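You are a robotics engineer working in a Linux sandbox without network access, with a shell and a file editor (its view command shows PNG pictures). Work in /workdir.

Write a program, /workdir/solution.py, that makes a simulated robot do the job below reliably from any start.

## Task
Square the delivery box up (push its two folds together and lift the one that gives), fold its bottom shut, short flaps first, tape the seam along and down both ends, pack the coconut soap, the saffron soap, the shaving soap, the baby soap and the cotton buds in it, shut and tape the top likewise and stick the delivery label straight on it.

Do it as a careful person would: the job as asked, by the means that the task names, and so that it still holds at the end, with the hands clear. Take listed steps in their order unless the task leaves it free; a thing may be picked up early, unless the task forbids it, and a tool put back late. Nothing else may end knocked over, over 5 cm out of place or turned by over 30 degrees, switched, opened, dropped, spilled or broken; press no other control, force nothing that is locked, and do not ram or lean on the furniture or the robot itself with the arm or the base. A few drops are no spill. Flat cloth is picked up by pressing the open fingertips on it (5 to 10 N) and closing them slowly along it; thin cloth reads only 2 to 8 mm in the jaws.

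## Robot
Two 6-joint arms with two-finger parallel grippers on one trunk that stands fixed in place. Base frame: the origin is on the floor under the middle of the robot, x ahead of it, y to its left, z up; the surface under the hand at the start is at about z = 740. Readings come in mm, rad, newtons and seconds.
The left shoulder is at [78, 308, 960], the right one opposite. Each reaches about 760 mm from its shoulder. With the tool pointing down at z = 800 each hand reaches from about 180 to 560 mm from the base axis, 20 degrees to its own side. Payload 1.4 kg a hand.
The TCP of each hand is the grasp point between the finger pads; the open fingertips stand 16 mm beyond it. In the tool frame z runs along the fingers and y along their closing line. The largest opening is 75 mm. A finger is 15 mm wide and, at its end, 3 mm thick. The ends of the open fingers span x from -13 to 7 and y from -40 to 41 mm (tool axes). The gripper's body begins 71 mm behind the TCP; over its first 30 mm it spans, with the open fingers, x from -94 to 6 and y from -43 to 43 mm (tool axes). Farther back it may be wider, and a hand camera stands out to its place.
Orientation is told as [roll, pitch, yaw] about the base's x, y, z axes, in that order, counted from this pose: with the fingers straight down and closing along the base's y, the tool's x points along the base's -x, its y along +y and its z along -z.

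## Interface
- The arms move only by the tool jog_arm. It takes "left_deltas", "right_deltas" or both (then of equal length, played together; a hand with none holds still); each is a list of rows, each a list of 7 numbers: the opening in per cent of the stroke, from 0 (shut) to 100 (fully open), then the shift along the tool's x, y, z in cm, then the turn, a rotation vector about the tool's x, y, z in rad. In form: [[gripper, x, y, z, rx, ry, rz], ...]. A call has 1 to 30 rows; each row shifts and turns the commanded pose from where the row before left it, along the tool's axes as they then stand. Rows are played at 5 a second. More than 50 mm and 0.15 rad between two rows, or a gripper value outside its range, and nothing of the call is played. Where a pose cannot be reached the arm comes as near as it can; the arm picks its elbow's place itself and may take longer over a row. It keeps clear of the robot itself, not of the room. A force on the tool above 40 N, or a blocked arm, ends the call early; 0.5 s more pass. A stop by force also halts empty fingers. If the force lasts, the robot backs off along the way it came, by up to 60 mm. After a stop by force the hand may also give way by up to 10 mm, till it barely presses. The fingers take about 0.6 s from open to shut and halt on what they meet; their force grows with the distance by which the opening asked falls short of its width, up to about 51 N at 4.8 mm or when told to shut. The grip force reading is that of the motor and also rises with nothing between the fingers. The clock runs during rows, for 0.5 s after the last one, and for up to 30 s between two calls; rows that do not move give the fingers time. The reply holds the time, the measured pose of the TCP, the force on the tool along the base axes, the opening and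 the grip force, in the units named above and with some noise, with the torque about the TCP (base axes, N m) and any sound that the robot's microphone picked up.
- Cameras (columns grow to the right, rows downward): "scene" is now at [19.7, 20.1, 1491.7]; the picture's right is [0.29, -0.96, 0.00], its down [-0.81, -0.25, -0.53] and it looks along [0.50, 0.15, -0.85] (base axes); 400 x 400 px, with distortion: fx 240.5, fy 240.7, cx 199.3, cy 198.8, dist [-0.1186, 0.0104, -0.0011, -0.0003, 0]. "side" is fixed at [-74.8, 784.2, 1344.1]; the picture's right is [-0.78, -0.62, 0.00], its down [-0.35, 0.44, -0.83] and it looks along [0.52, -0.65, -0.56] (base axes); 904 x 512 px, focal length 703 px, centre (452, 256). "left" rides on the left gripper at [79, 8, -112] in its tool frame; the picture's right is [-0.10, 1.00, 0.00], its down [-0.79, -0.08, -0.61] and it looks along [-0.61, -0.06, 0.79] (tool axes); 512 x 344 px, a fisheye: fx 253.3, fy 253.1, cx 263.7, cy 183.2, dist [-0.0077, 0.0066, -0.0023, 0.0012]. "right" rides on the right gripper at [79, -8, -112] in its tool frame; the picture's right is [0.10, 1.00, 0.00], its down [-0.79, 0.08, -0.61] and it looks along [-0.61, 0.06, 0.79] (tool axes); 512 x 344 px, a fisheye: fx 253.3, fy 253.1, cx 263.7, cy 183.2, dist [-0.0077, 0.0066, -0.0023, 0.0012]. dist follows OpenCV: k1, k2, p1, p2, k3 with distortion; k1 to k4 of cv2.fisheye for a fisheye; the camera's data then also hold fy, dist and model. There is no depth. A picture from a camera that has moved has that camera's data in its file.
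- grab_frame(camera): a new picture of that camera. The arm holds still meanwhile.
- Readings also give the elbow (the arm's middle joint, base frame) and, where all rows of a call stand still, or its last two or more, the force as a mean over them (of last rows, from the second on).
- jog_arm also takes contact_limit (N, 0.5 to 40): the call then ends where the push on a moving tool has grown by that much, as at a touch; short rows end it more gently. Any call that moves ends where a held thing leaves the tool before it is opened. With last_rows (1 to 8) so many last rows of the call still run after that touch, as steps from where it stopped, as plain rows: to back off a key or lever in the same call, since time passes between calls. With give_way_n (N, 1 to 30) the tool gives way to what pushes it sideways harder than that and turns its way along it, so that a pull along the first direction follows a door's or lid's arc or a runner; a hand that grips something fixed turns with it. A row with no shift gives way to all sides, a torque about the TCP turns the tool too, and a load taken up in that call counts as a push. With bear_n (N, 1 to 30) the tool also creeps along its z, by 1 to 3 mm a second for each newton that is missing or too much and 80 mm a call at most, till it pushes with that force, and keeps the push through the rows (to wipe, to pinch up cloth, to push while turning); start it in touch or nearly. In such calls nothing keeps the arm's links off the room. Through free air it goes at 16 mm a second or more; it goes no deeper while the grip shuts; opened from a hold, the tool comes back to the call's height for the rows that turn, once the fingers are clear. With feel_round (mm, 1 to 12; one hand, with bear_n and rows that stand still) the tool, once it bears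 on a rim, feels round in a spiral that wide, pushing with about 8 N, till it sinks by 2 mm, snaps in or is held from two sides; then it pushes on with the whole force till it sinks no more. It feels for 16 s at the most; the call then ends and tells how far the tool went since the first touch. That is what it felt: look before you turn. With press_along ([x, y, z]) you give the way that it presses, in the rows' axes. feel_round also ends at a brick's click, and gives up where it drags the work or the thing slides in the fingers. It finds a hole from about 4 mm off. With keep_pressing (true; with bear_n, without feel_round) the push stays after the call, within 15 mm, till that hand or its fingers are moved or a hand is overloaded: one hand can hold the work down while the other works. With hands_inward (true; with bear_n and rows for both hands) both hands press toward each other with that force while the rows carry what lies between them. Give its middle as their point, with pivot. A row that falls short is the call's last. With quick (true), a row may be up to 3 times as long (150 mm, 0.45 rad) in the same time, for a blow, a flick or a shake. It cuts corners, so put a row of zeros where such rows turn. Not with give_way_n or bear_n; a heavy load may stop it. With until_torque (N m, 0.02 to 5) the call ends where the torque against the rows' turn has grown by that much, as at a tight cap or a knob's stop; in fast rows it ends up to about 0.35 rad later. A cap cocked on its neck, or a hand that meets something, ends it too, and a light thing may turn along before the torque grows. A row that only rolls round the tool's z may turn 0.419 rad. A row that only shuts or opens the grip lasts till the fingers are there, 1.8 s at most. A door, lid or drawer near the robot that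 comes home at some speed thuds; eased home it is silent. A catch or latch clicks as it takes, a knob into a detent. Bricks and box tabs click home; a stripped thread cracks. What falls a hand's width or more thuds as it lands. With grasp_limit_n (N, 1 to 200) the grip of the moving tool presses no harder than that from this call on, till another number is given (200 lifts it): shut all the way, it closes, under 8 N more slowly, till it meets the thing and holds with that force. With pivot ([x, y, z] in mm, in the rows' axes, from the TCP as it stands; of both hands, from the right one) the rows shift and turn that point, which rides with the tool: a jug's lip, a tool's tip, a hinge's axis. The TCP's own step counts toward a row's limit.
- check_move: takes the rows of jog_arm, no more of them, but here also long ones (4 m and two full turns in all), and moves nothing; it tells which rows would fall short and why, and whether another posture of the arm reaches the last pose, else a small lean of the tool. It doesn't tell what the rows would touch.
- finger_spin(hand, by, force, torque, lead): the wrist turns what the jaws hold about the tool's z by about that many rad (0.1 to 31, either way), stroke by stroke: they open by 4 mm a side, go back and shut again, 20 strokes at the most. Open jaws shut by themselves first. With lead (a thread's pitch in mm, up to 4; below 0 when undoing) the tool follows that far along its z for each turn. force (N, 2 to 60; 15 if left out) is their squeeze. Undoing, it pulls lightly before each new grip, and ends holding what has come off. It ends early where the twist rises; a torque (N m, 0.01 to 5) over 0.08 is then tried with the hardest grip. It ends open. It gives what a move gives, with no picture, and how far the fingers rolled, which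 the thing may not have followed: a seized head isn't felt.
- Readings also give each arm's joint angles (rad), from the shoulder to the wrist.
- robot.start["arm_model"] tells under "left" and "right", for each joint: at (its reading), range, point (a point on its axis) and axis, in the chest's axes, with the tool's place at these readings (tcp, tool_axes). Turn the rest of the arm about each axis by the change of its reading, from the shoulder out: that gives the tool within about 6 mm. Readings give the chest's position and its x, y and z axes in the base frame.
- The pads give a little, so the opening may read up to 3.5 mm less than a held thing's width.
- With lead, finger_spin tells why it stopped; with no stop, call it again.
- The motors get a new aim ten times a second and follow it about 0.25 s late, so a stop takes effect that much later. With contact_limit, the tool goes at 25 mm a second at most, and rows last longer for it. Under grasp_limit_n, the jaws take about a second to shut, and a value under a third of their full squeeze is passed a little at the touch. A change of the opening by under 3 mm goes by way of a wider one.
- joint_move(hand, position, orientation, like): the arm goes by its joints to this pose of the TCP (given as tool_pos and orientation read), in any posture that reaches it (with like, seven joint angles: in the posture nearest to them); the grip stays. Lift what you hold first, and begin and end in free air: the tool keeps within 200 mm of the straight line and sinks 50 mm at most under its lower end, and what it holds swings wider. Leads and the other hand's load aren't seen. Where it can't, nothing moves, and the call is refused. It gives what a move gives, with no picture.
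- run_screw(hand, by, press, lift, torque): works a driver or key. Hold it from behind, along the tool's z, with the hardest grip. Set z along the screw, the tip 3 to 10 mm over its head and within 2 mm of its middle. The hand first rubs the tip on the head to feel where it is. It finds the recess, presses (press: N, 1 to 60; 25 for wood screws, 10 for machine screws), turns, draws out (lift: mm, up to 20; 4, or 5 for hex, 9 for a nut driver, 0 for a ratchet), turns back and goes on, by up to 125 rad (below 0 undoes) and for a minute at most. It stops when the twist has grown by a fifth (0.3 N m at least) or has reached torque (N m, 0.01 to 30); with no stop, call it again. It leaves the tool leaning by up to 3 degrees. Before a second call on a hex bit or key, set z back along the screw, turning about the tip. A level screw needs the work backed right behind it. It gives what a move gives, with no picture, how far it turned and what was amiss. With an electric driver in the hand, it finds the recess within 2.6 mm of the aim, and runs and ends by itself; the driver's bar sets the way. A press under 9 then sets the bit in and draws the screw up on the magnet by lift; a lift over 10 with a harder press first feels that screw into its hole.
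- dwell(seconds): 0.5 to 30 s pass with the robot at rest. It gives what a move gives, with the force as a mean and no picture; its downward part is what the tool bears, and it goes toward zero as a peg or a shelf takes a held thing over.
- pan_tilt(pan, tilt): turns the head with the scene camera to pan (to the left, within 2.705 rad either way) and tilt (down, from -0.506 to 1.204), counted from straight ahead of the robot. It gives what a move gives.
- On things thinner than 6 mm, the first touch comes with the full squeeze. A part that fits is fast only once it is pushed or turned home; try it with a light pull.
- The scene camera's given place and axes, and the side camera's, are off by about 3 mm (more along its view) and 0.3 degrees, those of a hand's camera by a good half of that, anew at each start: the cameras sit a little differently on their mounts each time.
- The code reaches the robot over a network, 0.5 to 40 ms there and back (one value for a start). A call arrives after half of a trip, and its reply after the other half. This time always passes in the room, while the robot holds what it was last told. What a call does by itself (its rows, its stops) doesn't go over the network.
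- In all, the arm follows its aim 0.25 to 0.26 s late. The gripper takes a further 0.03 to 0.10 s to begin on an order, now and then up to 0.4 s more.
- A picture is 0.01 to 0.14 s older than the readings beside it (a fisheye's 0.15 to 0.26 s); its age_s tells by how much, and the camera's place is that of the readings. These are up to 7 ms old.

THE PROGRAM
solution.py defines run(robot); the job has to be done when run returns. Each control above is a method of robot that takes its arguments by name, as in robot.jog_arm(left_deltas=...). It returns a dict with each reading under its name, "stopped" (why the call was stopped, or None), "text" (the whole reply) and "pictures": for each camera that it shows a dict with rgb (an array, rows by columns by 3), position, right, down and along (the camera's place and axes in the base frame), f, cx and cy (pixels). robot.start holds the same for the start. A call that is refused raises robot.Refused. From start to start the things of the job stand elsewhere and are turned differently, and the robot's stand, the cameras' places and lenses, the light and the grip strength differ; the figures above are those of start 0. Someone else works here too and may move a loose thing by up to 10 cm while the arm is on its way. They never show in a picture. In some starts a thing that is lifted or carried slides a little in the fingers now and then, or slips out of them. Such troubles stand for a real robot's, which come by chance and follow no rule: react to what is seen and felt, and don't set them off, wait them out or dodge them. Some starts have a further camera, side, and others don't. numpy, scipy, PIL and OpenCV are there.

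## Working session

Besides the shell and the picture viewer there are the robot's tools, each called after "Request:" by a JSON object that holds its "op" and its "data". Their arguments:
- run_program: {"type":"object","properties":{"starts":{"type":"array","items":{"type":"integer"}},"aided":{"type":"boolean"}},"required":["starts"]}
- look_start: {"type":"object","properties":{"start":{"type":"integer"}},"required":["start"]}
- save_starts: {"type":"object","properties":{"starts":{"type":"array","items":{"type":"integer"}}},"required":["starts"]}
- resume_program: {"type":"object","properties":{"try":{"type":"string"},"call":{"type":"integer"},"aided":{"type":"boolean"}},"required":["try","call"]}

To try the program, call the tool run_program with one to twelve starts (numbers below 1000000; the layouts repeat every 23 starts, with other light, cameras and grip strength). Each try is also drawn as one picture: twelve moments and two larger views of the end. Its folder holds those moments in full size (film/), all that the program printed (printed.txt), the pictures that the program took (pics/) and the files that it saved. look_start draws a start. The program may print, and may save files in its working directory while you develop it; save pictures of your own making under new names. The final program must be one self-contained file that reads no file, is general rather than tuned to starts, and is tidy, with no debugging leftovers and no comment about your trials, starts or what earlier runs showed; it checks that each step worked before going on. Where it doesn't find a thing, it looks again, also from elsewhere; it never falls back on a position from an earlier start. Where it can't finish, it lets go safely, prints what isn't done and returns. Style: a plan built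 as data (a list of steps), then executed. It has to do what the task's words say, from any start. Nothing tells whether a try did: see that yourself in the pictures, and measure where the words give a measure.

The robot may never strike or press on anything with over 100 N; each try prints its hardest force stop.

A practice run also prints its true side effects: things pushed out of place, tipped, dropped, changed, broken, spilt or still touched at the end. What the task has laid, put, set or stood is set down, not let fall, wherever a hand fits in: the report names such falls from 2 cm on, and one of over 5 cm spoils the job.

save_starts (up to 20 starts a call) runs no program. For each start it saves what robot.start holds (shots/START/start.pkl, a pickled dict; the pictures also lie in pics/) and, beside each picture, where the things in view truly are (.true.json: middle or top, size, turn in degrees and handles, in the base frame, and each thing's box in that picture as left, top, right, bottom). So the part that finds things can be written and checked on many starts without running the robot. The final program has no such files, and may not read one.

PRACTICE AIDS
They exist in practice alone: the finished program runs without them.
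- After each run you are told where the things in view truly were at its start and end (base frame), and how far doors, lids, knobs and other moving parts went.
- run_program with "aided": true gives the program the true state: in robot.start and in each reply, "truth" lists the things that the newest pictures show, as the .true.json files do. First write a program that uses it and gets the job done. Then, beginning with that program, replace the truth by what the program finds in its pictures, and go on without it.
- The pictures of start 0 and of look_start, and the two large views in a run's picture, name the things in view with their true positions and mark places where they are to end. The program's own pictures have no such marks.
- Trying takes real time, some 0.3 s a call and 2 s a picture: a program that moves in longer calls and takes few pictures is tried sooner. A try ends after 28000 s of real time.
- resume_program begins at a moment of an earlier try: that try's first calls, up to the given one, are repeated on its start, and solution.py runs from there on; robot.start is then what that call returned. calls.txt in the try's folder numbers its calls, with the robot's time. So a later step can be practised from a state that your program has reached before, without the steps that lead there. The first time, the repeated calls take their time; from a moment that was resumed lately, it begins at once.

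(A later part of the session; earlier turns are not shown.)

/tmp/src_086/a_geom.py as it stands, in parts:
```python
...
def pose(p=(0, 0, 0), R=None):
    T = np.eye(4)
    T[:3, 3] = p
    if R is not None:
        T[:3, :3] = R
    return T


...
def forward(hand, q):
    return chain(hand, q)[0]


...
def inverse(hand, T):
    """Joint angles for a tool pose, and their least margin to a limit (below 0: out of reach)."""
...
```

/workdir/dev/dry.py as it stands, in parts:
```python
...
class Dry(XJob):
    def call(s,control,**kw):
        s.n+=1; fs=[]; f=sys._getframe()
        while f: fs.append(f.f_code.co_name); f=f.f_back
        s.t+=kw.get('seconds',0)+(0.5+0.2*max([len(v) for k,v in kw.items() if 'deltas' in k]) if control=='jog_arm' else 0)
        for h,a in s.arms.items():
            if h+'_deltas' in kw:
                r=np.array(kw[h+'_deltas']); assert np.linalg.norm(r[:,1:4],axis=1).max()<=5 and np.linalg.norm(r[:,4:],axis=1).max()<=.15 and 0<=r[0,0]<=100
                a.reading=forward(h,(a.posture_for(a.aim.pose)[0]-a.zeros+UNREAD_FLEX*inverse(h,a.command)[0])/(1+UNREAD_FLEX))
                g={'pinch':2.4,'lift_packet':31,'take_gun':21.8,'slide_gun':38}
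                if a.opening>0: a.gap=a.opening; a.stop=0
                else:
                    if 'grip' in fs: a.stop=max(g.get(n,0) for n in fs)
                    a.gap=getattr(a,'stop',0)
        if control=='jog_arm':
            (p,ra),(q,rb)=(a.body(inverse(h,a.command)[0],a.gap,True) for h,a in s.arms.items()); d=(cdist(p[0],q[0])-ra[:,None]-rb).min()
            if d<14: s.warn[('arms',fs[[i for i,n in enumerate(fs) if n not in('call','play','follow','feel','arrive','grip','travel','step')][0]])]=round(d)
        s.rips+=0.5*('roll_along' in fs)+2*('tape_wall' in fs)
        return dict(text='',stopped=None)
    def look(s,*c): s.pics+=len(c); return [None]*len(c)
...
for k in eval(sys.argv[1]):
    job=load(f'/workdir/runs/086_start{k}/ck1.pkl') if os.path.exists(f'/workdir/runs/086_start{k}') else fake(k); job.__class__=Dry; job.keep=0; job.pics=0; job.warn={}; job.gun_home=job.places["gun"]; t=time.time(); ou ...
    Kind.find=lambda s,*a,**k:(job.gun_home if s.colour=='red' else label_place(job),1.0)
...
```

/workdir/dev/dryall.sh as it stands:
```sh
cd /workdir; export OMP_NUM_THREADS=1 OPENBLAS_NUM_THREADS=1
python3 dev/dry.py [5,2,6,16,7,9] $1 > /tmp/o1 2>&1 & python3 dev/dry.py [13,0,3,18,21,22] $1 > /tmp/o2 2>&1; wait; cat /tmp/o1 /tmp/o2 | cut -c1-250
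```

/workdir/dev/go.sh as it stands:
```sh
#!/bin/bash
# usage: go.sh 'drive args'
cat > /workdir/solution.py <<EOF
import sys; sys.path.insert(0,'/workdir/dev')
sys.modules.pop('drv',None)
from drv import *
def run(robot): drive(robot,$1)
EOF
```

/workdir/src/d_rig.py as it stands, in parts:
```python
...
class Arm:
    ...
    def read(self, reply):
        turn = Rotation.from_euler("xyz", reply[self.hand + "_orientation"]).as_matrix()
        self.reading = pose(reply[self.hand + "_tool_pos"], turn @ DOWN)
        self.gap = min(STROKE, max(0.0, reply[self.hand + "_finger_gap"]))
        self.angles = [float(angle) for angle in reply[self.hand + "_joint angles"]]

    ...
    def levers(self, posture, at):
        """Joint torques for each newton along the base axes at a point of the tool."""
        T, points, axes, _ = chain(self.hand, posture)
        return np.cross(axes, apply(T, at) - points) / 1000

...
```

```bash
cd /workdir && cat src/l_plan.py && cat dev/drv.py
```

```text
from k_label import *

# ----------------------------------------------------------------------------------------------
# Choosing where on the bench each part of the job is done
# ----------------------------------------------------------------------------------------------

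ON_FLAPS, ON_BOTTOM = Z * (HALF_HEIGHT["front"] + FLAP), Z * LID


def squaring_needs(job, F, _):
    pitch = squaring_pitch(job, F)
    stages = [at_folds(F, pitch, 0, 0, 0, 0, 8), at_folds(F, pitch, *GIVING[0]), at_folds(F, pitch, *OPENING[-1])]
    return [(hand, aims, SKID_GAPS[hand], None) for hand, aims in both(stages).items()]


def laying_needs(job, F, _):
    T = shifted(F, Z * (WIDTH / 2 + 10))
    stages = [at_walls(USUAL_HOLD, T, END + out) for out in (0, 20)]
    return [(hand, aims, STROKE, None) for hand, aims in both(stages).items()]


def standing_needs(job, F, height):
    stages = [at_walls(USUAL_HOLD, shifted(F, ON_FLAPS) @ pose(R=rot(Z, -SQUARE) @ rot(Y, SQUARE)), END + 20)]
    needs = [(hand, aims, STROKE, None) for hand, aims in both(stages).items()]
    return needs + folding_needs(shifted(F, height), SHORT, (-22, 117))


def folding_needs(F, sides, folds):
    return [(hand, [on_flap(H, fold) for fold in folds], 50, None) for hand, H in facing_hinges(F, sides).items()]


def taping_needs(job, F, height):
    F = shifted(F, height)
    spots = ((FAR, WALL_LOW, 0, 9), (FAR, LID + 20, 0, 10), (NEAR, *SWUNG_BACK), (NEAR, WALL_LOW, 0, 20))
    needs = [("right", [rolling(F, GUN_GRASP, *spot) for spot in spots], 24, carried_balls(job, "gun", GUN_GRASP)),
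             ("left", [holding_flaps(F, vec(-55, -10, 30), 0, FLAP_PRESS)], 30, None)]
    needs += [(hand, [under_hinge(H, 22)], 50, None) for hand, H in facing_hinges(F, LONG).items()]
    return needs + folding_needs(F, LONG, (-22, 90))


def packing_needs(job, F, _):
    poses = [np.matmul(*in_slot(shifted(F, BOX_FLOOR * Z), size_of(job, name), slot)) for name, slot in SLOTS.items()]
    return [("left", [Aim(shifted(T, rise * Z)) for T in poses for rise in (0, 85)], 40, None)]


# For each station: what the hands need there, half the floor that the box takes (along x and y), how much of that
# may overhang the bench, and the best and the farthest allowed x, y and yaw.
STATIONS = {
    "taping": (taping_needs, (135, 80), 40, (440, 110, 0), (90, 110, 12)),
    "folding": (standing_needs, (125, 125), 55, (400, 80, 90), (110, 130, 10)),
    "packing": (packing_needs, (125, 125), 65, (400, 110, 70), (110, 140, 30)),
    "laying": (laying_needs, (125, 110), 45, (400, 100, 0), (130, 150, 15)),
    "squaring": (squaring_needs, (122, 171), 35, (400, 100, 0), (170, 170, 25)),
}
ROUND = ("squaring", "laying", "folding", "taping", "packing", "folding")


def floor_taken(F, half, height=250):
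    return [block(F, (-half[0], -half[1], 20), (half[0], half[1], height))]


def choose_station(job, name):
    needs, half, overhang, best, span = STATIONS[name]
    solids = job.blocks(["box", "table", *GOODS])
    goods = [lattice(job.things[good], 30) for good in GOODS if good in job.places]
    now, right = job.box.frame(), job.arms["right"]
    lean = gun_lean(job, job.gun_home, GUN_GRASP, 60, job.blocks(["table", "box", "gun", *GOODS]))[1]
    at_gun = right.body(right.posture_for(leaning(job.gun_home, GUN_GRASP, lean, lean))[0], 48)

    def score(values, floor):
        F = flat_pose(values[0], values[1], values[2] * DEG)
        taken = floor_taken(F, half, 150)
        points = lattice(taken, 45)
        cost = np.abs(values - best) @ (0.02, 0.02, 0.1) + sum(block_distance(taken, good).min() < 15 for good in goods)
        cost += 0.05 * max(0, 350 - job.clutter(F[None, :3, 3])[0])
        if name == "squaring":
            cost += 0.03 * np.linalg.norm((F - now)[:2, 3]) + 5 * apart(F, now)[1]
        worst = min(16, block_distance(solids, points).min(), job.clutter(points).min(), job.ground.inside(points).min() + overhang + 16)
        if name == "taping":
            worst = min(worst, (block_distance(floor_taken(F, (END, WIDTH / 2), 215), at_gun[0]) - at_gun[1]).min() - 10)
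        for height in (ON_BOTTOM, ON_FLAPS):
            for hand, aims, gap, carried in needs(job, F, height) if worst - cost > floor else ():
                if worst - cost > floor:
                    job.arms[hand].carry(balls=carried)
                    worst = min(worst, job.ease(hand, aims, solids, gap, None, floor + cost, FIXED["table"]))
                    job.arms[hand].carry()
        return worst - cost

    seeds = [best, (*now[:2, 3], heading(now[:3, 0]) / DEG)]
    ease, values = best_choice(score, vec(*best) - span, vec(*best) + span, seeds, 250, 15.5)
    job.note("station", name, ease, values)
    job.stations[name] = flat_pose(values[0], values[1], values[2] * DEG)


def plan_stations(job):
    """Chooses the stations, and maps how far each spot of the bench lies from all that they need till the box is packed."""
    low = np.zeros(FLOOR.shape[:2], np.uint8)
    for name, (needs, half, *_) in STATIONS.items():
        choose_station(job, name)
        for hand, aims, gap, carried in needs(job, job.stations[name], ON_FLAPS):
            arm = job.arms[hand]
            arm.carry(balls=carried)
            centres, radii = arm.body(np.array([arm.posture_for(aim.pose)[0] for aim in aims]), gap)
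            for centre, radius in zip(centres.reshape(-1, 3), np.tile(radii, len(aims))):
                if centre[2] - radius < TABLE + 62:
                    cell = ((centre - FLOOR[0, 0]) / CELL).round().astype(int)
                    cv2.circle(low, (int(cell[1]), int(cell[0])), round(radius / CELL), 1, -1)
            arm.carry()
        low |= block_distance(floor_taken(job.stations[name], half), FLOOR + 30 * Z) < 0
    for first, second in zip(ROUND, ROUND[1:]):
        for centre in np.linspace(job.stations[first][:3, 3], job.stations[second][:3, 3], 5):
            low |= np.linalg.norm(FLOOR - centre, axis=-1) < 130
    job.spare_map = CELL * ndimage.distance_transform_edt(low == 0) - 10


def make_room(job):
    """Moves the packets that stand where the box or the hands will be, and sees that the gun is within reach."""
    for name in sorted(GOODS, key=lambda name: -job.places.get(name, HERE)[1, 3]):
        if name not in job.places or job.spare(lattice(job.things[name])).min() < -6 * job.failures:
            move_packet(job, name)
    draw_gun_near(job)


# ----------------------------------------------------------------------------------------------
# The steps
# ----------------------------------------------------------------------------------------------

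def square_box(job):
    for _ in range(3):
        job.see_box()
        if job.box.corner > 72 * DEG:
            return
        if job.box.corner < 10 * DEG:
            slide_flat_box(job, job.stations["squaring"])
        square_up(job, job.stations["laying"])
    raise Trouble("the box does not stay open")


def turn_up(job, end, station):
    """Rolls the box over till that end is up."""
    while job.box.upper_end != end:
        tip_forward(job, job.stations[station])
        job.see_box(rigid=end == TOP)


def fold_short_flaps(job):
    F = bring_box(job, job.stations["folding"])
    fold_flaps(job, facing_hinges(F, SHORT), *((117, 7, 20, 75) if job.packed else (145, 7, 12, 86)))
    if see_flaps(job)[0].min() < 60:
        raise Trouble("a short flap does not stay down")


def tuck_short_flaps(job):
    """Over the goods the short flaps cannot be bent far enough to stay level, so a long flap is laid on them."""
    trap_short_flaps(job, bring_box(job, job.stations["folding"]))
    if see_flaps(job)[1].max() < 22:
        raise Trouble("the long flap does not stay over the short ones")


def fold_long_flaps(job):
    front_toward = SIDE[max(SIDE, key=lambda hand: label_approach(job, hand)[0])] * Y if job.packed else None
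    hinges = facing_hinges(bring_box(job, job.stations["taping"], front_toward), LONG)
    folds = {hand: job.box.flaps[job.box.flap_at(H)] / DEG for hand, H in hinges.items()}
    if abs(folds["left"] - folds["right"]) > 20:
        fold_flaps(job, hinges, 70, 14, 10, 38, backing=max(folds, key=folds.get))
        see_flaps(job)
    fold_flaps(job, facing_hinges(job.box.frame(), LONG), 90, 14, 20, 53)
    if see_flaps(job)[1].min() < 38:
        raise Trouble("a long flap does not stay down")


def stand_clear(job):
    job.travel(**PARKED)


def taping_steps(end):
    return [(f"tape the {end} seam down its far end", tape_end, FAR),
            (f"tape the {end} flaps shut", tape_flaps_shut),
            (f"tape the {end} seam all along", tape_seam),
            (f"tape the {end} seam down its near end", tape_end, NEAR),
            ("lay the tape gun down", lay_gun_down)]


PLAN = [
    ("find the things", survey),
    ("choose where to work", plan_stations),
    ("make room", make_room),
    ("square the box up", square_box),
    ("stand the box bottom up", turn_up, BOTTOM, "folding"),
    ("fold the bottom's short flaps", fold_short_flaps),
    ("fold the bottom's long flaps", fold_long_flaps),
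    *taping_steps("bottom"),
    ("turn the box over", turn_up, TOP, "taping"),
    *[(f"pack the {name}", pack, name) for name in SLOTS],
    ("fold the top's short flaps", fold_short_flaps),
    ("tuck the top's short flaps under", tuck_short_flaps),
    ("fold the top's long flaps", fold_long_flaps),
    *taping_steps("top"),
    ("put the tape gun back", put_gun_back),
    ("stick the label on", stick_label),
    ("check the label", check_label),
    ("take the hands clear", stand_clear),
]


def let_go(job):
    """Takes the pushes off, opens the fingers that carry nothing, and draws the hands back."""
    for hand, arm in job.arms.items():
        if hand in job.held and job.held[hand][0] != "label" and arm.gap < 10:
            del job.held[hand]
            arm.carry()
    job.follow(**{hand: arm.tool() for hand, arm in job.arms.items()})
    for hand, arm in job.arms.items():
        if hand not in job.held and arm.opening < arm.gap - 0.8:
            job.grip(**{hand: min(STROKE, arm.gap + 14)})
        if job.room(hand, arm.posture(), job.blocks()).min() < 12:
            job.follow(6, **{hand: job.above(hand, arm.aim.pose, 40, Z if hand in job.held else None)})


def recover(job):
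    """After a step has gone wrong: frees the hands, puts a held packet down and looks at the box again."""
    let_go(job)
    for hand, (name, grasp) in list(job.held.items()):
        if name in GOODS:
            put_aside(job, hand, parking_spot(job, hand, name, grasp)[1])
    if job.stations:
        see_flaps(job) if job.box.upper_end else job.see_box()


def attempt(job, step, arguments, tries=4):
    for job.failures in range(tries):
        try:
            if job.failures:
                recover(job)
            return step(job, *arguments)
        except (Trouble, job.robot.Refused) as trouble:
            job.note("TROUBLE", trouble)
            if job.failures == tries - 1:
                raise


def run(robot):
    job = Job(robot)
    for index, (_, step, *arguments) in enumerate(PLAN):
        try:
            attempt(job, step, arguments)
        except (Trouble, robot.Refused) as trouble:
            print(f"Stopped because {trouble}. Not done: {'; '.join(words for words, *_ in PLAN[index:])}.")
            for last in (recover, put_gun_back, stand_clear):
                with contextlib.suppress(Trouble, robot.Refused):
                    last(job)
            return
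"""development driver: logging, checkpoints, comparison with the truth"""
import sys,os,pickle,time,traceback,glob; sys.path.insert(0,'/workdir/src')
for m in [m for m in sys.modules if m[1:2]=='_' and m[0].isalpha()]: del sys.modules[m]
from l_plan import *
import l_plan
def fmt(w):
    if isinstance(w,np.ndarray):
        if w.shape==(4,4): return '<%.0f %.0f %.0f>'%(*w[:2,3],heading(w[:3,0])/DEG)
        return '['+' '.join(fmt(x) for x in w)+']'
    if isinstance(w,(list,tuple)): return '('+' '.join(fmt(x) for x in w)+')'
    if isinstance(w,dict): return fmt(list(w.values()))
    if isinstance(w,(float,np.floating)): return ('%.0f' if abs(w)>=10 else '%.1f' if abs(w)>=1 else '%.2f')%w
    return str(w)
def say(*w): print(*map(fmt,w),flush=True)
def log(*w): open('log.txt','a').write(('' if w[0]=='|' else '\n')+' '.join(map(fmt,w))+' ')
def slim(v):
    import copy; v=copy.copy(v); v.tints=None; return v
def fat(v):
    l=np.log(cv2.GaussianBlur(v.rgb.astype(np.float32),(0,0),0.8)+10); r,g,b=l[...,0],l[...,1],l[...,2]
    v.tints=np.dstack([r-b,g-(r+b)/2,l.mean(2)])-v.bench.astype(np.float32); return v
class XJob(Job):
    n=0; t=0
    def call(s,control,**kw):
        r=Job.call(s,control,**kw); s.n+=1; s.t=r.get('t',s.t)
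        if control!='grab_frame' and control!='dwell': s.truth={}
        for t in r.get('truth',[]) if control=='grab_frame' else []: s.truth[t['name']]=t
        odd=[l for l in r['text'].split('\n') if not l.startswith(('t:','left_','right_','chest','head','taken','stops so far')) and 'joints allow' not in l and l.replace('rip','').strip(', ')!='heard:']
        if len(odd)==1 and 'snap' in odd[0] and not r['stopped']: log('|',odd[0][7:].replace('rip','r').replace('snap','S').replace(', ',''))
        elif odd or r['stopped']: log('  !',s.n,control,str(r['stopped'] or odd)[:260].split('; the comm')[0])
        return r
    def look(s,*c):
        V=Job.look(s,*c)
        if s.keep: pickle.dump(([slim(v) for v in V],s.dump()),open(f'views{s.n}.pkl','wb'))
        return V
    def dump(s): return {k:v for k,v in s.__dict__.items() if k not in('robot','clutter','ground','spare_map','feel')}
    def note(s,*w):
        if w[0]=='|': return log(*w)
        if w[0]=='box': w=(w[0],w[1],np.r_[w[2][:2],w[2][2:]/DEG].round().astype(int))
        if w[0]=='TROUBLE': w+=(' '.join(f'{f.name}:{f.lineno}' for f in traceback.extract_tb(w[1].__traceback__)[1:]),)
        log('  ',s.n,*w)
    def put_box(s,box):
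        Job.put_box(s,box); T=s.truth; e=[]; fl=[]
        for k,(M,h) in box.parts.items():
            n='delivery box'+('' if k=='front' else f' {k} wall' if isinstance(k,str) else f' {k[0]} {"bottom" if k[1]>0 else "top"} flap')
            if n in T and 'centre' in T[n]:
                if isinstance(k,str): e.append(M[:3,3]-T[n]['centre'])
                elif k[1]==box.upper_end and abs(T[n].get('now',0))>2: fl.append('%s=%.0f'%(k[0][0],T[n]['now']))
        if e and 'off' not in s.__dict__: s.off=np.mean(e,0)*(1,1,0)
        if e or fl: log('|','err',*([max(e-s.off,key=np.linalg.norm).round().astype(int)] if e else []),*fl,*['c=%.0f'%T[n]['now'] for n in T if n.endswith(('right wall','left wall')) and 'now' in T[n]][:1])
    def put(s,name,P):
        Job.put(s,name,P); t=s.truth.get({'gun':'red tape gun','feeder':'delivery label'}.get(name,name))
        if t: log('|','err',(P[:2,3]-t['centre'][:2]-getattr(s,'off',Z)[:2]).round().astype(int),round(wrap(heading(P[:3,0])/DEG-t['yaw'],90)))
def drive(robot,ck=None,last=99,keep=False,hook=None,tries=1):
    job=XJob(robot); job.truth={}; first=0
    if ck:
        first=ck[1]; d=pickle.load(open(sorted(glob.glob(f'/workdir/runs/{ck[0]}*'))[0]+f'/ck{first}.pkl','rb')); job.__dict__.update(d); job.things.update(FIXED)
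        if 't' in robot.start:
            for a in job.arms.values(): a.read(robot.start)
    job.keep=keep; i=first-1
    if hook: hook(job)
    for i,(name,step,*args) in list(enumerate(PLAN))[first:last+1]:
        pickle.dump({k:v for k,v in job.__dict__.items() if k not in('robot','feel')},open(f'ck{i}.pkl','wb')); log(f'STEP {i} call {job.n} t {job.t:.0f}:',name); t=time.process_time()
        try:
            attempt(job,step,args,tries)
        except Exception as e:
            tb=traceback.extract_tb(e.__traceback__); m=f'FAILED step {i} call {job.n}: {e!r} '+' '.join(f'{f.name}:{f.lineno}' for f in tb[1:]); log(m); say(m if not isinstance(e,Trouble) else m[:24]); return job
        log('   cpu',time.process_time()-t)
    pickle.dump({k:v for k,v in job.__dict__.items() if k not in('robot','feel')},open(f'ck{i+1}.pkl','wb')); log(f'STEP {i+1} call {job.n} t {job.t:.0f}: end'); say('done',job.n,job.t)
    return job
def at_view(robot,run,n):
    "the job as it was at that look"
    D=f'/workdir/runs/{run}'; job=XJob(robot); job.__dict__.update(pickle.load(open(sorted(glob.glob(D+'/ck*.pkl'),key=os.path.getmtime)[-1],'rb'))); job.__dict__.update(pickle.load(open(f'{D}/views{n}.pkl','rb'))[1]); job.truth={}; job.keep=False; return job
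def why(job,hand,poses,blocks,gap=None,beside=None,floor=0,touched=()):
    a=job.arms[hand]; out=[]
    for T in poses:
        q,m=a.posture_for(T.pose if isinstance(T,Aim) else T); c,r=a.body(q,gap); c=c[0]
        jm=np.minimum(q-JOINT_LOW,JOINT_HIGH-q); o=[(100*m,'q%d'%(jm.argmin()+1) if jm.min()<=m+1e-2 else 'reach')]
        ids={id(b):n for n,B in job.things.items() for b in B}
        ds=[(block_distance([b],c)-r,ids.get(id(b),'?')) for b in blocks]+[(job.clutter(c)-r,'clutter')]
        if touched: ds.append((np.where(np.arange(len(r))<2*len(FINGER_BALLS),99,block_distance(touched,c)+10-r),'touched'))
        if beside is not None: ds.append(((cdist(c,beside[0].reshape(-1,3))-beside[1]).min(1)-10-r,'arm'))
        o+=[(d.min(),f'{n}/{d.argmin()}') for d,n in ds]; out.append('%.0f:%s'%min(o))
    return hand[0]+' '+' '.join(out)
def explain(job,mod):
    "after each best_choice in mod, tell what limits the best"
    def bc(score,*a,**k):
        r=best_choice(score,*a,**k); e=job.ease; o=[]
        job.ease=lambda *a,**k:(o.append(why(job,*a,**k)),e(*a,**k))[1]; score(r[1],-np.inf); del job.ease
        if r[0]<3: log('      why',r[0],r[1],' | '.join(o))
        return r
    mod.best_choice=bc
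def spy(job):
    "after each feel with the gun, log the truth"
    f=job.feel
    def feel(*a,**k):
        f(*a,**k)
        if 'right' not in k or 'right' not in job.held: return
        r=job.robot.grab_frame(camera='scene'); job.n+=1; T={t['name']:t for t in r['truth']}; g=T.get('red tape gun'); A=job.arms['right']; aim=A.aim
        ws=[T[n]['centre'] for n in ('delivery box','delivery box back wall') if n in T]; c=np.mean(ws,0)
        F=job.box.frame(); ro=apply(inv(F),apply(A.tool(),aim.at))
        al=unit(aim.push) if aim.push.any() else None
        log('     spy kin',ro.round(0),'foot',g and g['foot_top_z'][0]-c[2]+12.5,'gun',g and vec(*g['centre'])-c,g and g['tilt'],'box',c,T['delivery box']['yaw'],T['delivery box']['tilt'],'F',A.push(aim.at,al),'L',job.arms['left'].push())
    job.__dict__['feel']=feel
    XJob.__getstate__=lambda s:{k:v for k,v in s.__dict__.items() if k!='feel'}
def lags(job):
    "after each feel with the gun, log lags"
    f=job.feel
    def feel(*a,**k):
        try: f(*a,**k)
        finally:
            if 'right' in k and 'right' in job.held:
                A=job.arms['right']; aim=k['right']; F=job.box.frame()
                if isinstance(aim,Aim): log('     at',apply(inv(F),apply(A.tool(),aim.at)),'aim',apply(inv(F),apply(aim.pose,aim.at)),'p',np.linalg.norm(aim.push),'lag',A.lag(),apart(A.command,A.reading),'trim',A.aim.trim,'F',A.push(aim.at),'L',-job.arms['left'].shortfall())
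    job.__dict__['feel']=feel
```

```bash
cd /workdir && python3 - <<'E'
s=open('dev/dry.py').read()
s=s.replace("""        s.rips+=0.5*('roll_along' in fs)+2*('tape_wall' in fs)
""","""        if control=='joint_move':
            a=s.arms[kw['hand']]; C=pose(kw['position'],Rotation.from_euler('xyz',kw['orientation']).as_matrix()@DOWN); q=inverse(a.hand,C)[0]
            a.reading=forward(a.hand,q-SOFTNESS*a.levers(q,a.weight_at)[:,2]*a.weight); s.warn['heave']=s.warn.get('heave',0)+1
        s.heard+=' rip,'*(('roll_along' in fs)*(s.n%2)+3*('down_the_near_end' in fs))
""")
s=s.replace("job.__class__=Dry;","job.__class__=Dry; job.__dict__.pop('rips',0); job.heard=''; job.steepest_lean=26; job.most_sag=41;")
open('dev/dry.py','w').write(s)
E
cat src/g_job.py; (dev/py dev/dry.py "[9,16,13]" "rest,gun lean" > /tmp/dryA.txt 2>&1 &) ; (dev/py dev/dry.py "[15,19,22]" "rest,gun lean" > /tmp/dryB.txt 2>&1 &) ; ls runs | grep 086
```

```text
from f_things import *

# ----------------------------------------------------------------------------------------------
# Keeping track of the scene
# ----------------------------------------------------------------------------------------------

PARKED = {hand: pose((230, 520 * s, 1030), aimed(0.9 * s, 0.5)) for hand, s in SIDE.items()}
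HEAD_TURNS = ((0.25, 1.05), (0.0, 0.95), (0.55, 0.95), (-0.35, 0.95))
CORNERS = np.array([(a, b, c) for a in (-1, 1) for b in (-1, 1) for c in (-1, 1)], float)
SURE = 0.55


def corners(blocks):
    return np.vstack([apply(T, CORNERS * half) for T, half in blocks])


class Box:
    """The delivery box: its middle's pose, the angle in its folds, and how far each flap is folded."""

    def __init__(self, T, corner, flaps=None):
        self.corner, self.flaps = corner, flaps or dict.fromkeys(FLAPS, 0.0)
        self.parts = carton(T, corner, self.flaps)
        lift = Z * (TABLE - corners(self.parts.values())[:, 2].min())
        self.pose = shifted(T, lift)
        self.parts = {name: (shifted(middle, lift), half) for name, (middle, half) in self.parts.items()}
        self.blocks = list(self.parts.values())
        self.upper_end = round(T[2, 2])

    def changed(self, motion=HERE, corner=None, flaps=()):
        return Box(motion @ self.pose, self.corner if corner is None else corner, {**self.flaps, **dict(flaps)})

    def frame(self, toward=0.0):
        """A level frame at the middle, its x along the seam (of a lying box, along its axis) and near that heading."""
        yaw = heading(self.pose[:3, 0 if self.upper_end else 2])
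        return pose(self.pose[:3, 3], rot(Z, toward + wrap(yaw - toward, math.pi)))

    def flap_at(self, hinge):
        frames = wall_frames(self.corner)
        return max(WALLS, key=lambda wall: (self.pose @ frames[wall])[:3, 1] @ hinge[:3, 0]), self.upper_end


def viewpoint(hand, target, azimuth, elevation, distance, roll):
    """The tool pose whose camera shows the target above the fingers."""
    away = level(azimuth * DEG) * math.cos(elevation * DEG) + Z * math.sin(elevation * DEG)
    camera = pose(target + away * distance, tool_axes(-away, -Z) @ rot(Z, roll * DEG) @ rot(X, -16 * DEG))
    return camera @ inv(CAMERA_MOUNT[hand])


class Job(Rig):
    """The robot with what it knows of the scene."""

    def __init__(self, robot):
        super().__init__(robot)
        self.kinds, self.places, self.bench_colours = dict(KINDS), {}, {}
        self.box = None
        self.stations, self.packed, self.held = {}, {}, {}
        self.spare_map = self.gun_home = None
        self.gun_used, self.steepest_lean = False, 26
        self.heard, self.failures = "", 0

    def call(self, control, **arguments):
        reply = super().call(control, **arguments)
        for line in reply["text"].splitlines():
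            if line.startswith("heard"):
                self.heard += line
        return reply

    def rips(self):
        """The most rips of the tape that have been heard without its snapping."""
        return max(run.count("rip") for run in self.heard.split("snap"))

    def spare(self, points):
        """How far the points lie outside the part of the bench that the work needs."""
        return on_floor(self.spare_map, points)

    def above(self, hand, T, distance, way=None):
        """A pose so far back along the fingers, or the given way, or as near to that as the arm reaches."""
        way = -T[:3, 2] if way is None else way
        inward = unit((arm_base(hand) - T[:3, 3]) * (1, 1, 0))
        poses = [shifted(T, distance * (way + pull * inward)) for pull in (0, 0.15, -0.15, 0.3, -0.3, 0.5)]
        return max(poses, key=lambda T: min(0.04, self.arms[hand].posture_for(T)[1]))

    def eased(self, hand, T):
        """The pose, with the fingers swung away from the shoulder as far as the wrist needs it."""
        across = unit(np.cross(T[:3, 3] - arm_base(hand), Z))
        poses = [turn_about(T[:3, 3], across, swing * DEG) @ T for swing in range(0, 31, 3)]
        return max(poses, key=lambda T: min(0.1, self.arms[hand].posture_for(T)[1]))

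    def look(self, *cameras):
        if set(cameras) & set(SIDE):
            self.wait(0.8)
        views = []
        for camera in cameras:
            picture = self.call("grab_frame", camera=camera)["pictures"][camera]
            views.append(Sight(picture, self, camera, self.bench_colours.get(camera)))
            self.bench_colours.setdefault(camera, views[-1].bench)
        return views

    def put(self, name, T):
        self.places[name], self.things[name] = T, placed(T, self.kinds[name].solid)

    def put_box(self, box):
        self.box, self.things["box"] = box, box.blocks
        for name, T in self.packed.items():
            self.things[name] = placed(box.pose @ T, self.kinds[name].solid)

    def beside(self, hand):
        other = self.other(hand)
        return other.body(other.posture())

    def make_way(self, hand, poses):
        """Parks the other arm if it stands near where the hand is going."""
        (centres, radii), (others, sizes) = self.arms[hand].swept(poses), self.beside(hand)
        if (cdist(centres, others[0]) - radii[:, None] - sizes).min() < 40:
            self.travel(**{self.other(hand).hand: PARKED[self.other(hand).hand]})

    def view_of(self, hand, target, azimuths, elevations, distances, clear_of=()):
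        """A comfortable pose for viewing the target, out of the way of the other hand's present and given poses."""
        blocks, beside = self.blocks(), self.other(hand).swept([self.other(hand).tool(), *clear_of])

        def score(values, floor):
            T = viewpoint(hand, target, *values)
            return min(30, self.ease(hand, [T], blocks, STROKE, beside, floor)) - abs(values[3]) / 30

        low, high = np.transpose([azimuths, elevations, distances, (-110, 110)])
        ease, values = best_choice(score, low, high, [(low + high) / 2], tries=250, enough=28)
        if ease < 5:
            raise Trouble(f"the {hand} camera has no place to look from")
        return viewpoint(hand, target, *values)

    def stand_back(self, *hands, clear_of=()):
        """Draws the hands back to either side of the box, their cameras toward it."""
        target = self.box.pose[:3, 3] + Z * 10
        self.travel(**{hand: self.view_of(hand, target, sorted(SIDE[hand] * vec(65, 135)), (32, 56), (370, 450), clear_of)
                       for hand in hands})

    def watch_box(self):
        self.stand_back(*SIDE)
        return self.look("scene", *SIDE)

    def see_box(self, views=None, loose=(), rigid=False):
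        """Brings the box's pose, its corner and the loose flaps up to date; returns how far it was off."""
        views, box, screens = views or self.watch_box(), self.box, self.blocks(["box"])

        def shaped(values):
            motion = pose((*values[:2], 0)) @ turn_about(box.pose[:3, 3], Z, values[2])
            return box.changed(motion, max(FLAT, values[3]), zip(loose, values[4:]))

        def shape(values):
            return shaped(values).blocks

        def fitted(values):
            values, share = settle(views, shape, values, spread, "card", screens, (9, 5, 3, 2))
            for index, flap in [*enumerate(loose, 4)] * 2:
                others = [part for name, part in shaped(values).parts.items() if name != flap]
                trials = [np.r_[values[:index], fold * DEG, values[index + 1:]] for fold in range(-9, 90, 3)]
                values = max(trials, key=lambda trial: rim_share(views, shaped(trial).parts[flap], others)
                             - 0.12 * math.tanh(3 * abs(trial[index] - expected[index])))
            if loose:
                values, share = settle(views, shape, values, spread, "card", screens, (5, 2))
            return (share + contrast(views, shape(values), "card", screens)[0]) / 2, values

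        expected = np.r_[0, 0, 0, box.corner, [box.flaps[flap] for flap in loose]]
        spread = np.r_[15, 15, 0.2, 1e-4 if rigid else 0.2, np.full(len(loose), 0.01)]
        score, values = fitted(expected)
        for within, yaws, skews in ((36, 12, 12), (132, 48, 36)):
            if score < 0.7:
                seeds = [np.r_[0, 0, yaw * DEG, box.corner + skew * DEG, expected[4:]] for yaw in range(-yaws, yaws + 1, 12)
                         for skew in ([0] if rigid else range(-skews, 13, 12))]
                found = fitted(search(views, shape, seeds, "card", screens, within, 12)[1])
                score, values = max((score, values), found, key=merit)
        self.note("box", score, values)
        if score < SURE:
            raise Trouble("the box does not look as it should")
        self.put_box(shaped(values))
        return np.linalg.norm(values[:3] * (1, 1, 100))

    def note(self, *words):
        pass

    def free_bench(self, name):
        """Where on the bench a thing may be: beside the other known things, and not far from the box."""
        others = self.blocks([name, "table"])
        return ((self.ground.inside(FLOOR) > 0) & (block_distance(others, FLOOR + 25 * Z) > 0)
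                & (np.abs(FLOOR[..., 1] - self.box.pose[1, 3]) < 560))

    def locate(self, name, views, kinds=None):
        """Finds a thing in the views; where they leave doubt, looks again from elsewhere."""
        screens, where = self.blocks([name]), self.free_bench(name)
        middle = self.box.pose[:3, 3] * (1, 1, 0) + Z * (TABLE + 25)
        spots = [middle + (x, y, 0) for y in (250, -230, 0) for x in (120, -80)]
        for attempt in range(2 * len(spots) + 1):
            results = [(*kind.find(views, screens, where), kind) for kind in kinds or [self.kinds[name]]]
            T, score, kind = max(results, key=lambda result: result[1] + 0.06 * (result is results[0]))
            self.note(name, score, T)
            if score > SURE + 0.05 and len(nearest_views(views, apply(T, kind.patch), screens)) > 1:
                self.kinds[name] = kind
                return self.put(name, T)
            target = apply(T, kind.patch) if attempt % 2 == 0 and score > 0.3 else spots[attempt // 2 % len(spots)]
            hand = "left" if target[1] > 0 else "right"
            bearing = heading(arm_base(hand) - target) / DEG
            try:
                self.travel(**{hand: self.view_of(hand, target, (bearing - 100, bearing + 100), (50, 88), (260, 400))})
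                views = views + self.look(hand)
            except Trouble:
                continue
        raise Trouble(f"the {name} is nowhere to be seen")


def varied_views(job, hand, target, count):
    """Poses that show the target, as unlike in posture as can be."""
    arm, blocks, beside, pool = job.arms[hand], job.blocks(), job.beside(hand), []
    for _ in range(8000):
        T = viewpoint(hand, target, *job.random.uniform((0, 40, 290, -180), (360, 88, 420, 180)))
        if len(pool) < 25 * count and job.ease(hand, [T], blocks, STROKE, beside, 15) > 15 and T[2, 3] > TABLE + 130:
            pool.append(arm.posture_for(T)[0])
    if len(pool) < count:
        raise Trouble(f"the {hand} camera has no place to look from")
    pool = np.array(pool)
    chosen = [pool[np.abs(pool - pool.mean(0)).sum(1).argmin()]]
    while len(chosen) < count:
        chosen.append(pool[cdist(pool, chosen).min(1).argmax()])
    return [arm.pose_for(posture) for posture in sorted(chosen, key=lambda posture: posture[5])]


def find_flat_box(job):
    for pan, tilt in HEAD_TURNS:
        job.call("pan_tilt", pan=pan, tilt=tilt)
        views = job.look("scene")
        T, score = KINDS["box"].find(views, count=3)
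        if score > SURE:
            job.put_box(Box(T @ LYING, FLAT))
            return views
    raise Trouble("the flat box is nowhere to be seen")


def map_bench(job, views):
    job.ground = Ground(views)
    job.things["room"] = job.ground.beyond
    if "board" not in job.things:
        T, score = KINDS["board"].find(views[:1], job.box.blocks, job.free_bench("board"), 2)
        if score > SURE:
            job.put("board", T)
    known = job.blocks(["table", "trunk", "room"])
    job.ground.map_clutter(views, known)
    job.ground.map_litter(views, known)


def survey(job):
    """Finds the box, learns each arm's errors from views of it, and finds the other things."""
    job.travel(**PARKED)
    views = find_flat_box(job)
    map_bench(job, views)
    for hand, arm in job.arms.items():
        own = []
        for T in varied_views(job, hand, job.box.pose[:3, 3], 8):
            job.travel(**{hand: T})
            own += job.look(hand)
        job.travel(**{hand: PARKED[hand]})
        if job.see_box(job.look("scene"), rigid=True) > 4:
            raise Trouble("the box moved while it was looked at")
        share = calibrate(arm, own, job.box.blocks)
        arm.aim = Aim(arm.tool())
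        job.note(hand, share, arm.zeros / DEG)
        if share < SURE:
            raise Trouble(f"the {hand} camera's views do not agree")
        views += own
    map_bench(job, views)
    for spot in ((-90, 310, 0), (130, 290, 0)):
        job.travel(left=job.view_of("left", job.box.pose[:3, 3] + spot, (90, 270), (62, 88), (270, 360)))
        views += job.look("left")
    job.travel(left=PARKED["left"])
    map_bench(job, views)
    for name in ("feeder", "gun", *GOODS):
        job.locate(name, views)
    job.gun_home = job.places["gun"]
    map_bench(job, views)
086_start13
086_start16
086_start18
086_start19
086_start2
086_start21
086_start22
086_start3
086_start5
086_start6
086_start7
086_start9
```

```bash
cd /workdir && sleep 230; cat /tmp/dryA.txt /tmp/dryB.txt
```

```text
    gun lean 6.0 0.00
    gun lean 6.0 0.00
9 ok calls 592 pics 161 t 1183 cpu 103 {'heave': 12}
    rest -16 [-63 -19 5.6 23]
    gun lean 0.10 26
    rest 2.5 [-77 -18 7.3 21]
    gun lean 5.2 22
    rest 2.5 [-77 -18 7.3 21]
16 ok calls 608 pics 165 t 1209 cpu 83 {'heave': 7}
    rest -3.4 [-80 -44 -6.8 23]
    gun lean 5.2 24
    rest -0.57 [-88 -16 6.8 18]
Traceback (most recent call last):
  File "/workdir/dev/dry.py", line 34, in <module>
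    job=load(f'/workdir/runs/086_start{k}/ck1.pkl') if os.path.exists(f'/workdir/runs/086_start{k}') else fake(k); job.__class__=Dry; job.__dict__.pop('rips',0); job.heard=''; job.steepest_lean=26; job.most_sag=41; job.keep=0; job.pics=0; job.warn={}; job.gun_home=job.places["gun"]; t=time.time(); out=[]
                                                                                                          ~~~~^^^
  File "/workdir/dev/t8.py", line 7, in fake
    P,G,A=pickle.load(open(f'/tmp/sc{k}.pkl','rb')); job=XJob(Fake); job.truth={}; job.ground=G; job.things['room']=G.beyond
                      ~~~~^^^^^^^^^^^^^^^^^^^^^^^^
FileNotFoundError: [Errno 2] No such file or directory: '/tmp/sc15.pkl'
```

```bash
cd /workdir && sleep 20; cat /tmp/dryA.txt | tail -4; dev/go.sh "keep=True,tries=4"; df -h /workdir | tail -1
```

```text
    gun lean 5.2 24
    rest -0.57 [-88 -16 6.8 18]
    gun lean 5.3 20
    rest -0.57 [-88 -16 6.8 18]
/dev/vda        252G   11G   71G  14% /
```

Request:
{"op": "run_program", "data": {"starts": [31,34,35,37,40,43,38,32,41,30,33,42], "aided": true}}

```text
start 31: the program ran to its end; ended at 1879 s after 1112 calls; force stops 0; side effects: none; picture: runs/106_start31/film.png
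truly, at the start (base frame, mm): delivery box middle [460.0, 0.0, 742.0], turned -90.0 degrees; coconut soap middle [634.0, 256.0, 766.0], turned 179.0 degrees; delivery box inside top [415.0, 0.0, 813.0], turned -90.0 degrees; saffron soap middle [412.0, 195.0, 766.0], turned -93.0 degrees; shaving soap middle [657.0, 160.0, 760.0], turned -90.0 degrees; baby soap middle [559.0, 177.0, 764.0], turned 44.0 degrees; cotton buds middle [502.0, 272.0, 762.0], turned 7.0 degrees; delivery label middle [363.0, -335.0, 815.0], turned -90.0 degrees; delivery box back bottom flap middle [374.0, -140.0, 751.0], turned to 0.0 degrees (shut 90.0, open 0.0); header sign middle [398.0, 660.0, 778.0], turned -91.0 degrees; cross bar middle [340.0, 660.0, 752.0], turned -89.0 degrees; delivery box front bottom flap middle [374.0, 0.0, 742.0], turned to 0.0 degrees (shut 90.0, open 0.0); delivery box left bottom flap middle [378.0, 30.0, 748.0], turned to 0.0 degrees (shut 90.0, open 0.0); delivery box back wall middle [460.0, -140.0, 751.0], turned to 178.0 degrees (shut 90.0, open 0.0); display hook middle [402.0, 459.0, 751.0], turned -88.0 degrees; display hook middle [402.0, 403.0, 751.0], turned -92.0 degrees
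truly, at the end (base frame, mm): delivery box middle [428.0, 38.0, 792.0], turned 176.0 degrees; coconut soap middle [378.0, 69.0, 773.0], turned 173.0 degrees; delivery box inside top [433.0, 110.0, 748.0], turned 176.0 degrees; saffron soap middle [386.0, 155.0, 773.0], turned -2.0 degrees; shaving soap middle [479.0, 136.0, 767.0], turned -5.0 degrees; baby soap middle [380.0, 111.0, 771.0], turned 174.0 degrees; cotton buds middle [481.0, 82.0, 769.0], turned 174.0 degrees; delivery label middle [432.0, 74.0, 845.0], turned -92.0 degrees; cross bar middle [340.0, 660.0, 752.0], turned -89.0 degrees; header sign middle [398.0, 660.0, 778.0], turned -91.0 degrees; display hook middle [402.0, 459.0, 751.0], turned -88.0 degrees; display hook middle [402.0, 403.0, 751.0], turned -92.0 degrees; pink face cloth middle [431.0, -621.0, 760.0], its own corners [[365.0, -553.0, 748.0], [356.0, -680.0, 744.0], [508.0, -697.0, 745.0], [509.0, -519.0, 743.0]], 33% lying open; label feeder middle [401.0, -335.0, 777.0], turned -90.0 degrees; display hook middle [402.0, 342.0, 751.0], turned -87.0 degrees; thumb nut middle [515.0, 460.0, 747.0], turned -90.0 degrees
truly, parts that move: delivery box back bottom flap turns from 90 (shut) to 0 (open) degrees: 0 at the start, -1.4 to 90.4 on the way, 90 at the end; delivery box front bottom flap turns from 90 (shut) to 0 (open) degrees: 0 at the start, 0 to 90.3 on the way, 90 at the end; delivery box left bottom flap turns from 90 (shut) to 0 (open) degrees: 0 at the start, 0 to 144.1 on the way, 89.7 at the end; delivery box back wall turns from 90 (shut) to 0 (open) degrees: 178 at the start, 45 to 178 on the way, 90.5 at the end; delivery box left wall turns from 90 (shut) to 0 (open) degrees: 2 at the start, 2 to 135 on the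 way, 89.5 at the end; delivery box left top flap turns from 90 (shut) to 0 (open) degrees: 0 at the start, 0 to 124.3 on the way, 89.9 at the end; delivery box front top flap turns from 90 (shut) to 0 (open) degrees: 0 at the start, -1.2 to 90.3 on the way, 90.2 at the end; delivery box back top flap turns from 90 (shut) to 0 (open) degrees: 0 at the start, -1.5 to 90.3 on the way, 89.9 at the end
done 1112 1879

start 34: the program ran to its end; ended at 1870 s after 1111 calls; force stops 0; side effects: order label is still touched; order label does not stay where it was left; picture: runs/106_start34/film.png
truly, at the start (base frame, mm): coconut soap middle [311.0, 319.0, 766.0], turned -172.0 degrees; delivery box inside top [365.0, 50.0, 813.0], turned -90.0 degrees; saffron soap middle [409.0, 184.0, 766.0], turned 7.0 degrees; shaving soap middle [577.0, 275.0, 760.0], turned 127.0 degrees; baby soap middle [569.0, 87.0, 764.0], turned 66.0 degrees; cotton buds middle [303.0, 217.0, 762.0], turned -33.0 degrees; delivery label middle [313.0, -285.0, 815.0], turned -90.0 degrees; delivery box back bottom flap middle [324.0, -90.0, 751.0], turned to 0.0 degrees (shut 90.0, open 0.0); delivery box right bottom flap middle [328.0, -120.0, 744.0], turned to -0.0 degrees (shut 90.0, open 0.0); delivery box front bottom flap middle [324.0, 50.0, 742.0], turned to 0.0 degrees (shut 90.0, open 0.0); delivery box left bottom flap middle [328.0, 80.0, 748.0], turned to 0.0 degrees (shut 90.0, open 0.0); delivery box back wall middle [410.0, -90.0, 751.0], turned to 178.0 degrees (shut 90.0, open 0.0); delivery box left wall middle [410.0, 80.0, 748.0], turned to 2.0 degrees (shut 90.0, open 0.0); delivery box back top flap middle [496.0, -90.0, 751.0], turned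 to 0.0 degrees (shut 90.0, open 0.0); delivery box right top flap middle [492.0, -120.0, 744.0], turned to -0.0 degrees (shut 90.0, open 0.0); label feeder middle [351.0, -285.0, 777.0], turned -90.0 degrees
truly, at the end (base frame, mm): delivery box middle [436.0, 30.0, 792.0], turned 178.0 degrees; coconut soap middle [385.0, 53.0, 773.0], turned 175.0 degrees; delivery box inside top [438.0, 101.0, 748.0], turned 178.0 degrees; saffron soap middle [390.0, 155.0, 773.0], turned -1.0 degrees; shaving soap middle [482.0, 126.0, 767.0], turned 178.0 degrees; baby soap middle [385.0, 102.0, 771.0], turned -3.0 degrees; cotton buds middle [487.0, 72.0, 769.0], turned 177.0 degrees; delivery label middle [221.0, -567.0, 988.0], turned -52.0 degrees; display hook middle [352.0, 509.0, 751.0], turned -88.0 degrees; display hook middle [352.0, 454.0, 751.0], turned -92.0 degrees; pink face cloth middle [381.0, -571.0, 760.0], its own corners [[316.0, -503.0, 748.0], [307.0, -630.0, 744.0], [459.0, -647.0, 745.0], [459.0, -469.0, 743.0]], 33% lying open; display hook middle [352.0, 392.0, 751.0], turned -87.0 degrees; header sign middle [348.0, 710.0, 778.0], turned -91.0 degrees; cross bar middle [290.0, 710.0, 752.0], turned -89.0 degrees; thumb nut middle [465.0, 510.0, 747.0], turned -90.0 degrees; thumb nut middle [465.0, 455.0, 747.0], turned -90.0 degrees
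truly, parts that move: delivery box back bottom flap turns from 90 (shut) to 0 (open) degrees: 0 at the start, -1.7 to 90.3 on the way, 90 at the end; delivery box right bottom flap turns from 90 (shut) to 0 (open) degrees: -0 at the start, -0 to 142.1 on the way, 89.7 at the end; delivery box front bottom flap turns from 90 (shut) to 0 (open) degrees: 0 at the start, 0 to 90.3 on the way, 90 at the end; delivery box left bottom flap turns from 90 (shut) to 0 (open) degrees: 0 at the start, 0 to 144.3 on the way, 89.7 at the end; delivery box back wall turns from 90 (shut) to 0 (open) degrees: 178 at the start, 45 to 178 on the way, 90.8 at the end; delivery box left wall turns from 90 (shut) to 0 (open) degrees: 2 at the start, 2 to 135 on the way, 89.2 at the end; delivery box back top flap turns from 90 (shut) to 0 (open) degrees: 0 at the start, -0.7 to 90.3 on the way, 90.1 at the end; delivery box right top flap turns from 90 (shut) to 0 (open) degrees: -0 at the start, -0 to 123.1 on the way, 89.9 at the end
FAILED step 27 call 1111

start 35: the program ran to its end; ended at 1860 s after 1142 calls; force stops 0; side effects: none; picture: runs/106_start35/film.png
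truly, at the start (base frame, mm): delivery box middle [410.0, 150.0, 742.0], turned -90.0 degrees; coconut soap middle [274.0, 317.0, 766.0], turned -174.0 degrees; delivery box inside top [365.0, 150.0, 813.0], turned -90.0 degrees; saffron soap middle [327.0, 389.0, 766.0], turned 160.0 degrees; shaving soap middle [458.0, 298.0, 760.0], turned 34.0 degrees; baby soap middle [546.0, 274.0, 764.0], turned -6.0 degrees; cotton buds middle [491.0, 387.0, 762.0], turned 168.0 degrees; delivery label middle [313.0, -185.0, 815.0], turned -90.0 degrees; delivery box back bottom flap middle [324.0, 10.0, 751.0], turned to 0.0 degrees (shut 90.0, open 0.0); delivery box back wall middle [410.0, 10.0, 751.0], turned to 178.0 degrees (shut 90.0, open 0.0); display hook middle [352.0, 492.0, 751.0], turned -87.0 degrees; delivery box front bottom flap middle [324.0, 150.0, 742.0], turned to 0.0 degrees (shut 90.0, open 0.0); delivery box left bottom flap middle [328.0, 180.0, 748.0], turned to 0.0 degrees (shut 90.0, open 0.0); display hook middle [352.0, 553.0, 751.0], turned -92.0 degrees; label feeder middle [351.0, -185.0, 777.0], turned -90.0 degrees; red price ticket middle [465.0, 485.0, 755.0], turned -87.0 degrees
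truly, at the end (base frame, mm): delivery box middle [449.0, 33.0, 792.0], turned 178.0 degrees; coconut soap middle [399.0, 63.0, 773.0], turned 172.0 degrees; delivery box inside top [452.0, 105.0, 748.0], turned 178.0 degrees; saffron soap middle [405.0, 149.0, 773.0], turned 178.0 degrees; shaving soap middle [492.0, 132.0, 767.0], turned 177.0 degrees; baby soap middle [399.0, 105.0, 771.0], turned 176.0 degrees; cotton buds middle [501.0, 76.0, 769.0], turned -3.0 degrees; delivery label middle [313.0, -185.0, 815.0], turned -90.0 degrees; label feeder middle [351.0, -185.0, 777.0], turned -90.0 degrees; pink face cloth middle [381.0, -471.0, 760.0], its own corners [[315.0, -403.0, 748.0], [306.0, -530.0, 744.0], [458.0, -547.0, 745.0], [459.0, -369.0, 743.0]], 33% lying open; display hook middle [352.0, 492.0, 751.0], turned -87.0 degrees; display hook middle [352.0, 553.0, 751.0], turned -92.0 degrees; display hook middle [352.0, 609.0, 751.0], turned -88.0 degrees; red price ticket middle [465.0, 485.0, 755.0], turned -87.0 degrees; thumb nut middle [465.0, 555.0, 747.0], turned -90.0 degrees; thumb nut middle [465.0, 610.0, 747.0], turned -90.0 degrees
truly, parts that move: delivery box back bottom flap turns from 90 (shut) to 0 (open) degrees: 0 at the start, -1.5 to 90.3 on the way, 90 at the end; delivery box back wall turns from 90 (shut) to 0 (open) degrees: 178 at the start, 45 to 178 on the way, 90.7 at the end; delivery box front bottom flap turns from 90 (shut) to 0 (open) degrees: 0 at the start, 0 to 90.3 on the way, 90 at the end; delivery box left bottom flap turns from 90 (shut) to 0 (open) degrees: 0 at the start, 0 to 143.5 on the way, 89.7 at the end; delivery box left wall turns from 90 (shut) to 0 (open) degrees: 2 at the start, 2 to 135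 on the way, 89.3 at the end; delivery box left top flap turns from 90 (shut) to 0 (open) degrees: 0 at the start, 0 to 125.2 on the way, 89.9 at the end; delivery box front top flap turns from 90 (shut) to 0 (open) degrees: 0 at the start, -1.5 to 90.3 on the way, 90.2 at the end; delivery box back top flap turns from 90 (shut) to 0 (open) degrees: 0 at the start, -2.2 to 90.3 on the way, 89.9 at the end
FAILED step 27 call 1142

start 37: the program ran to its end; ended at 999 s after 590 calls; force stops 0; side effects: order gun is still touched; picture: runs/106_start37/film.png
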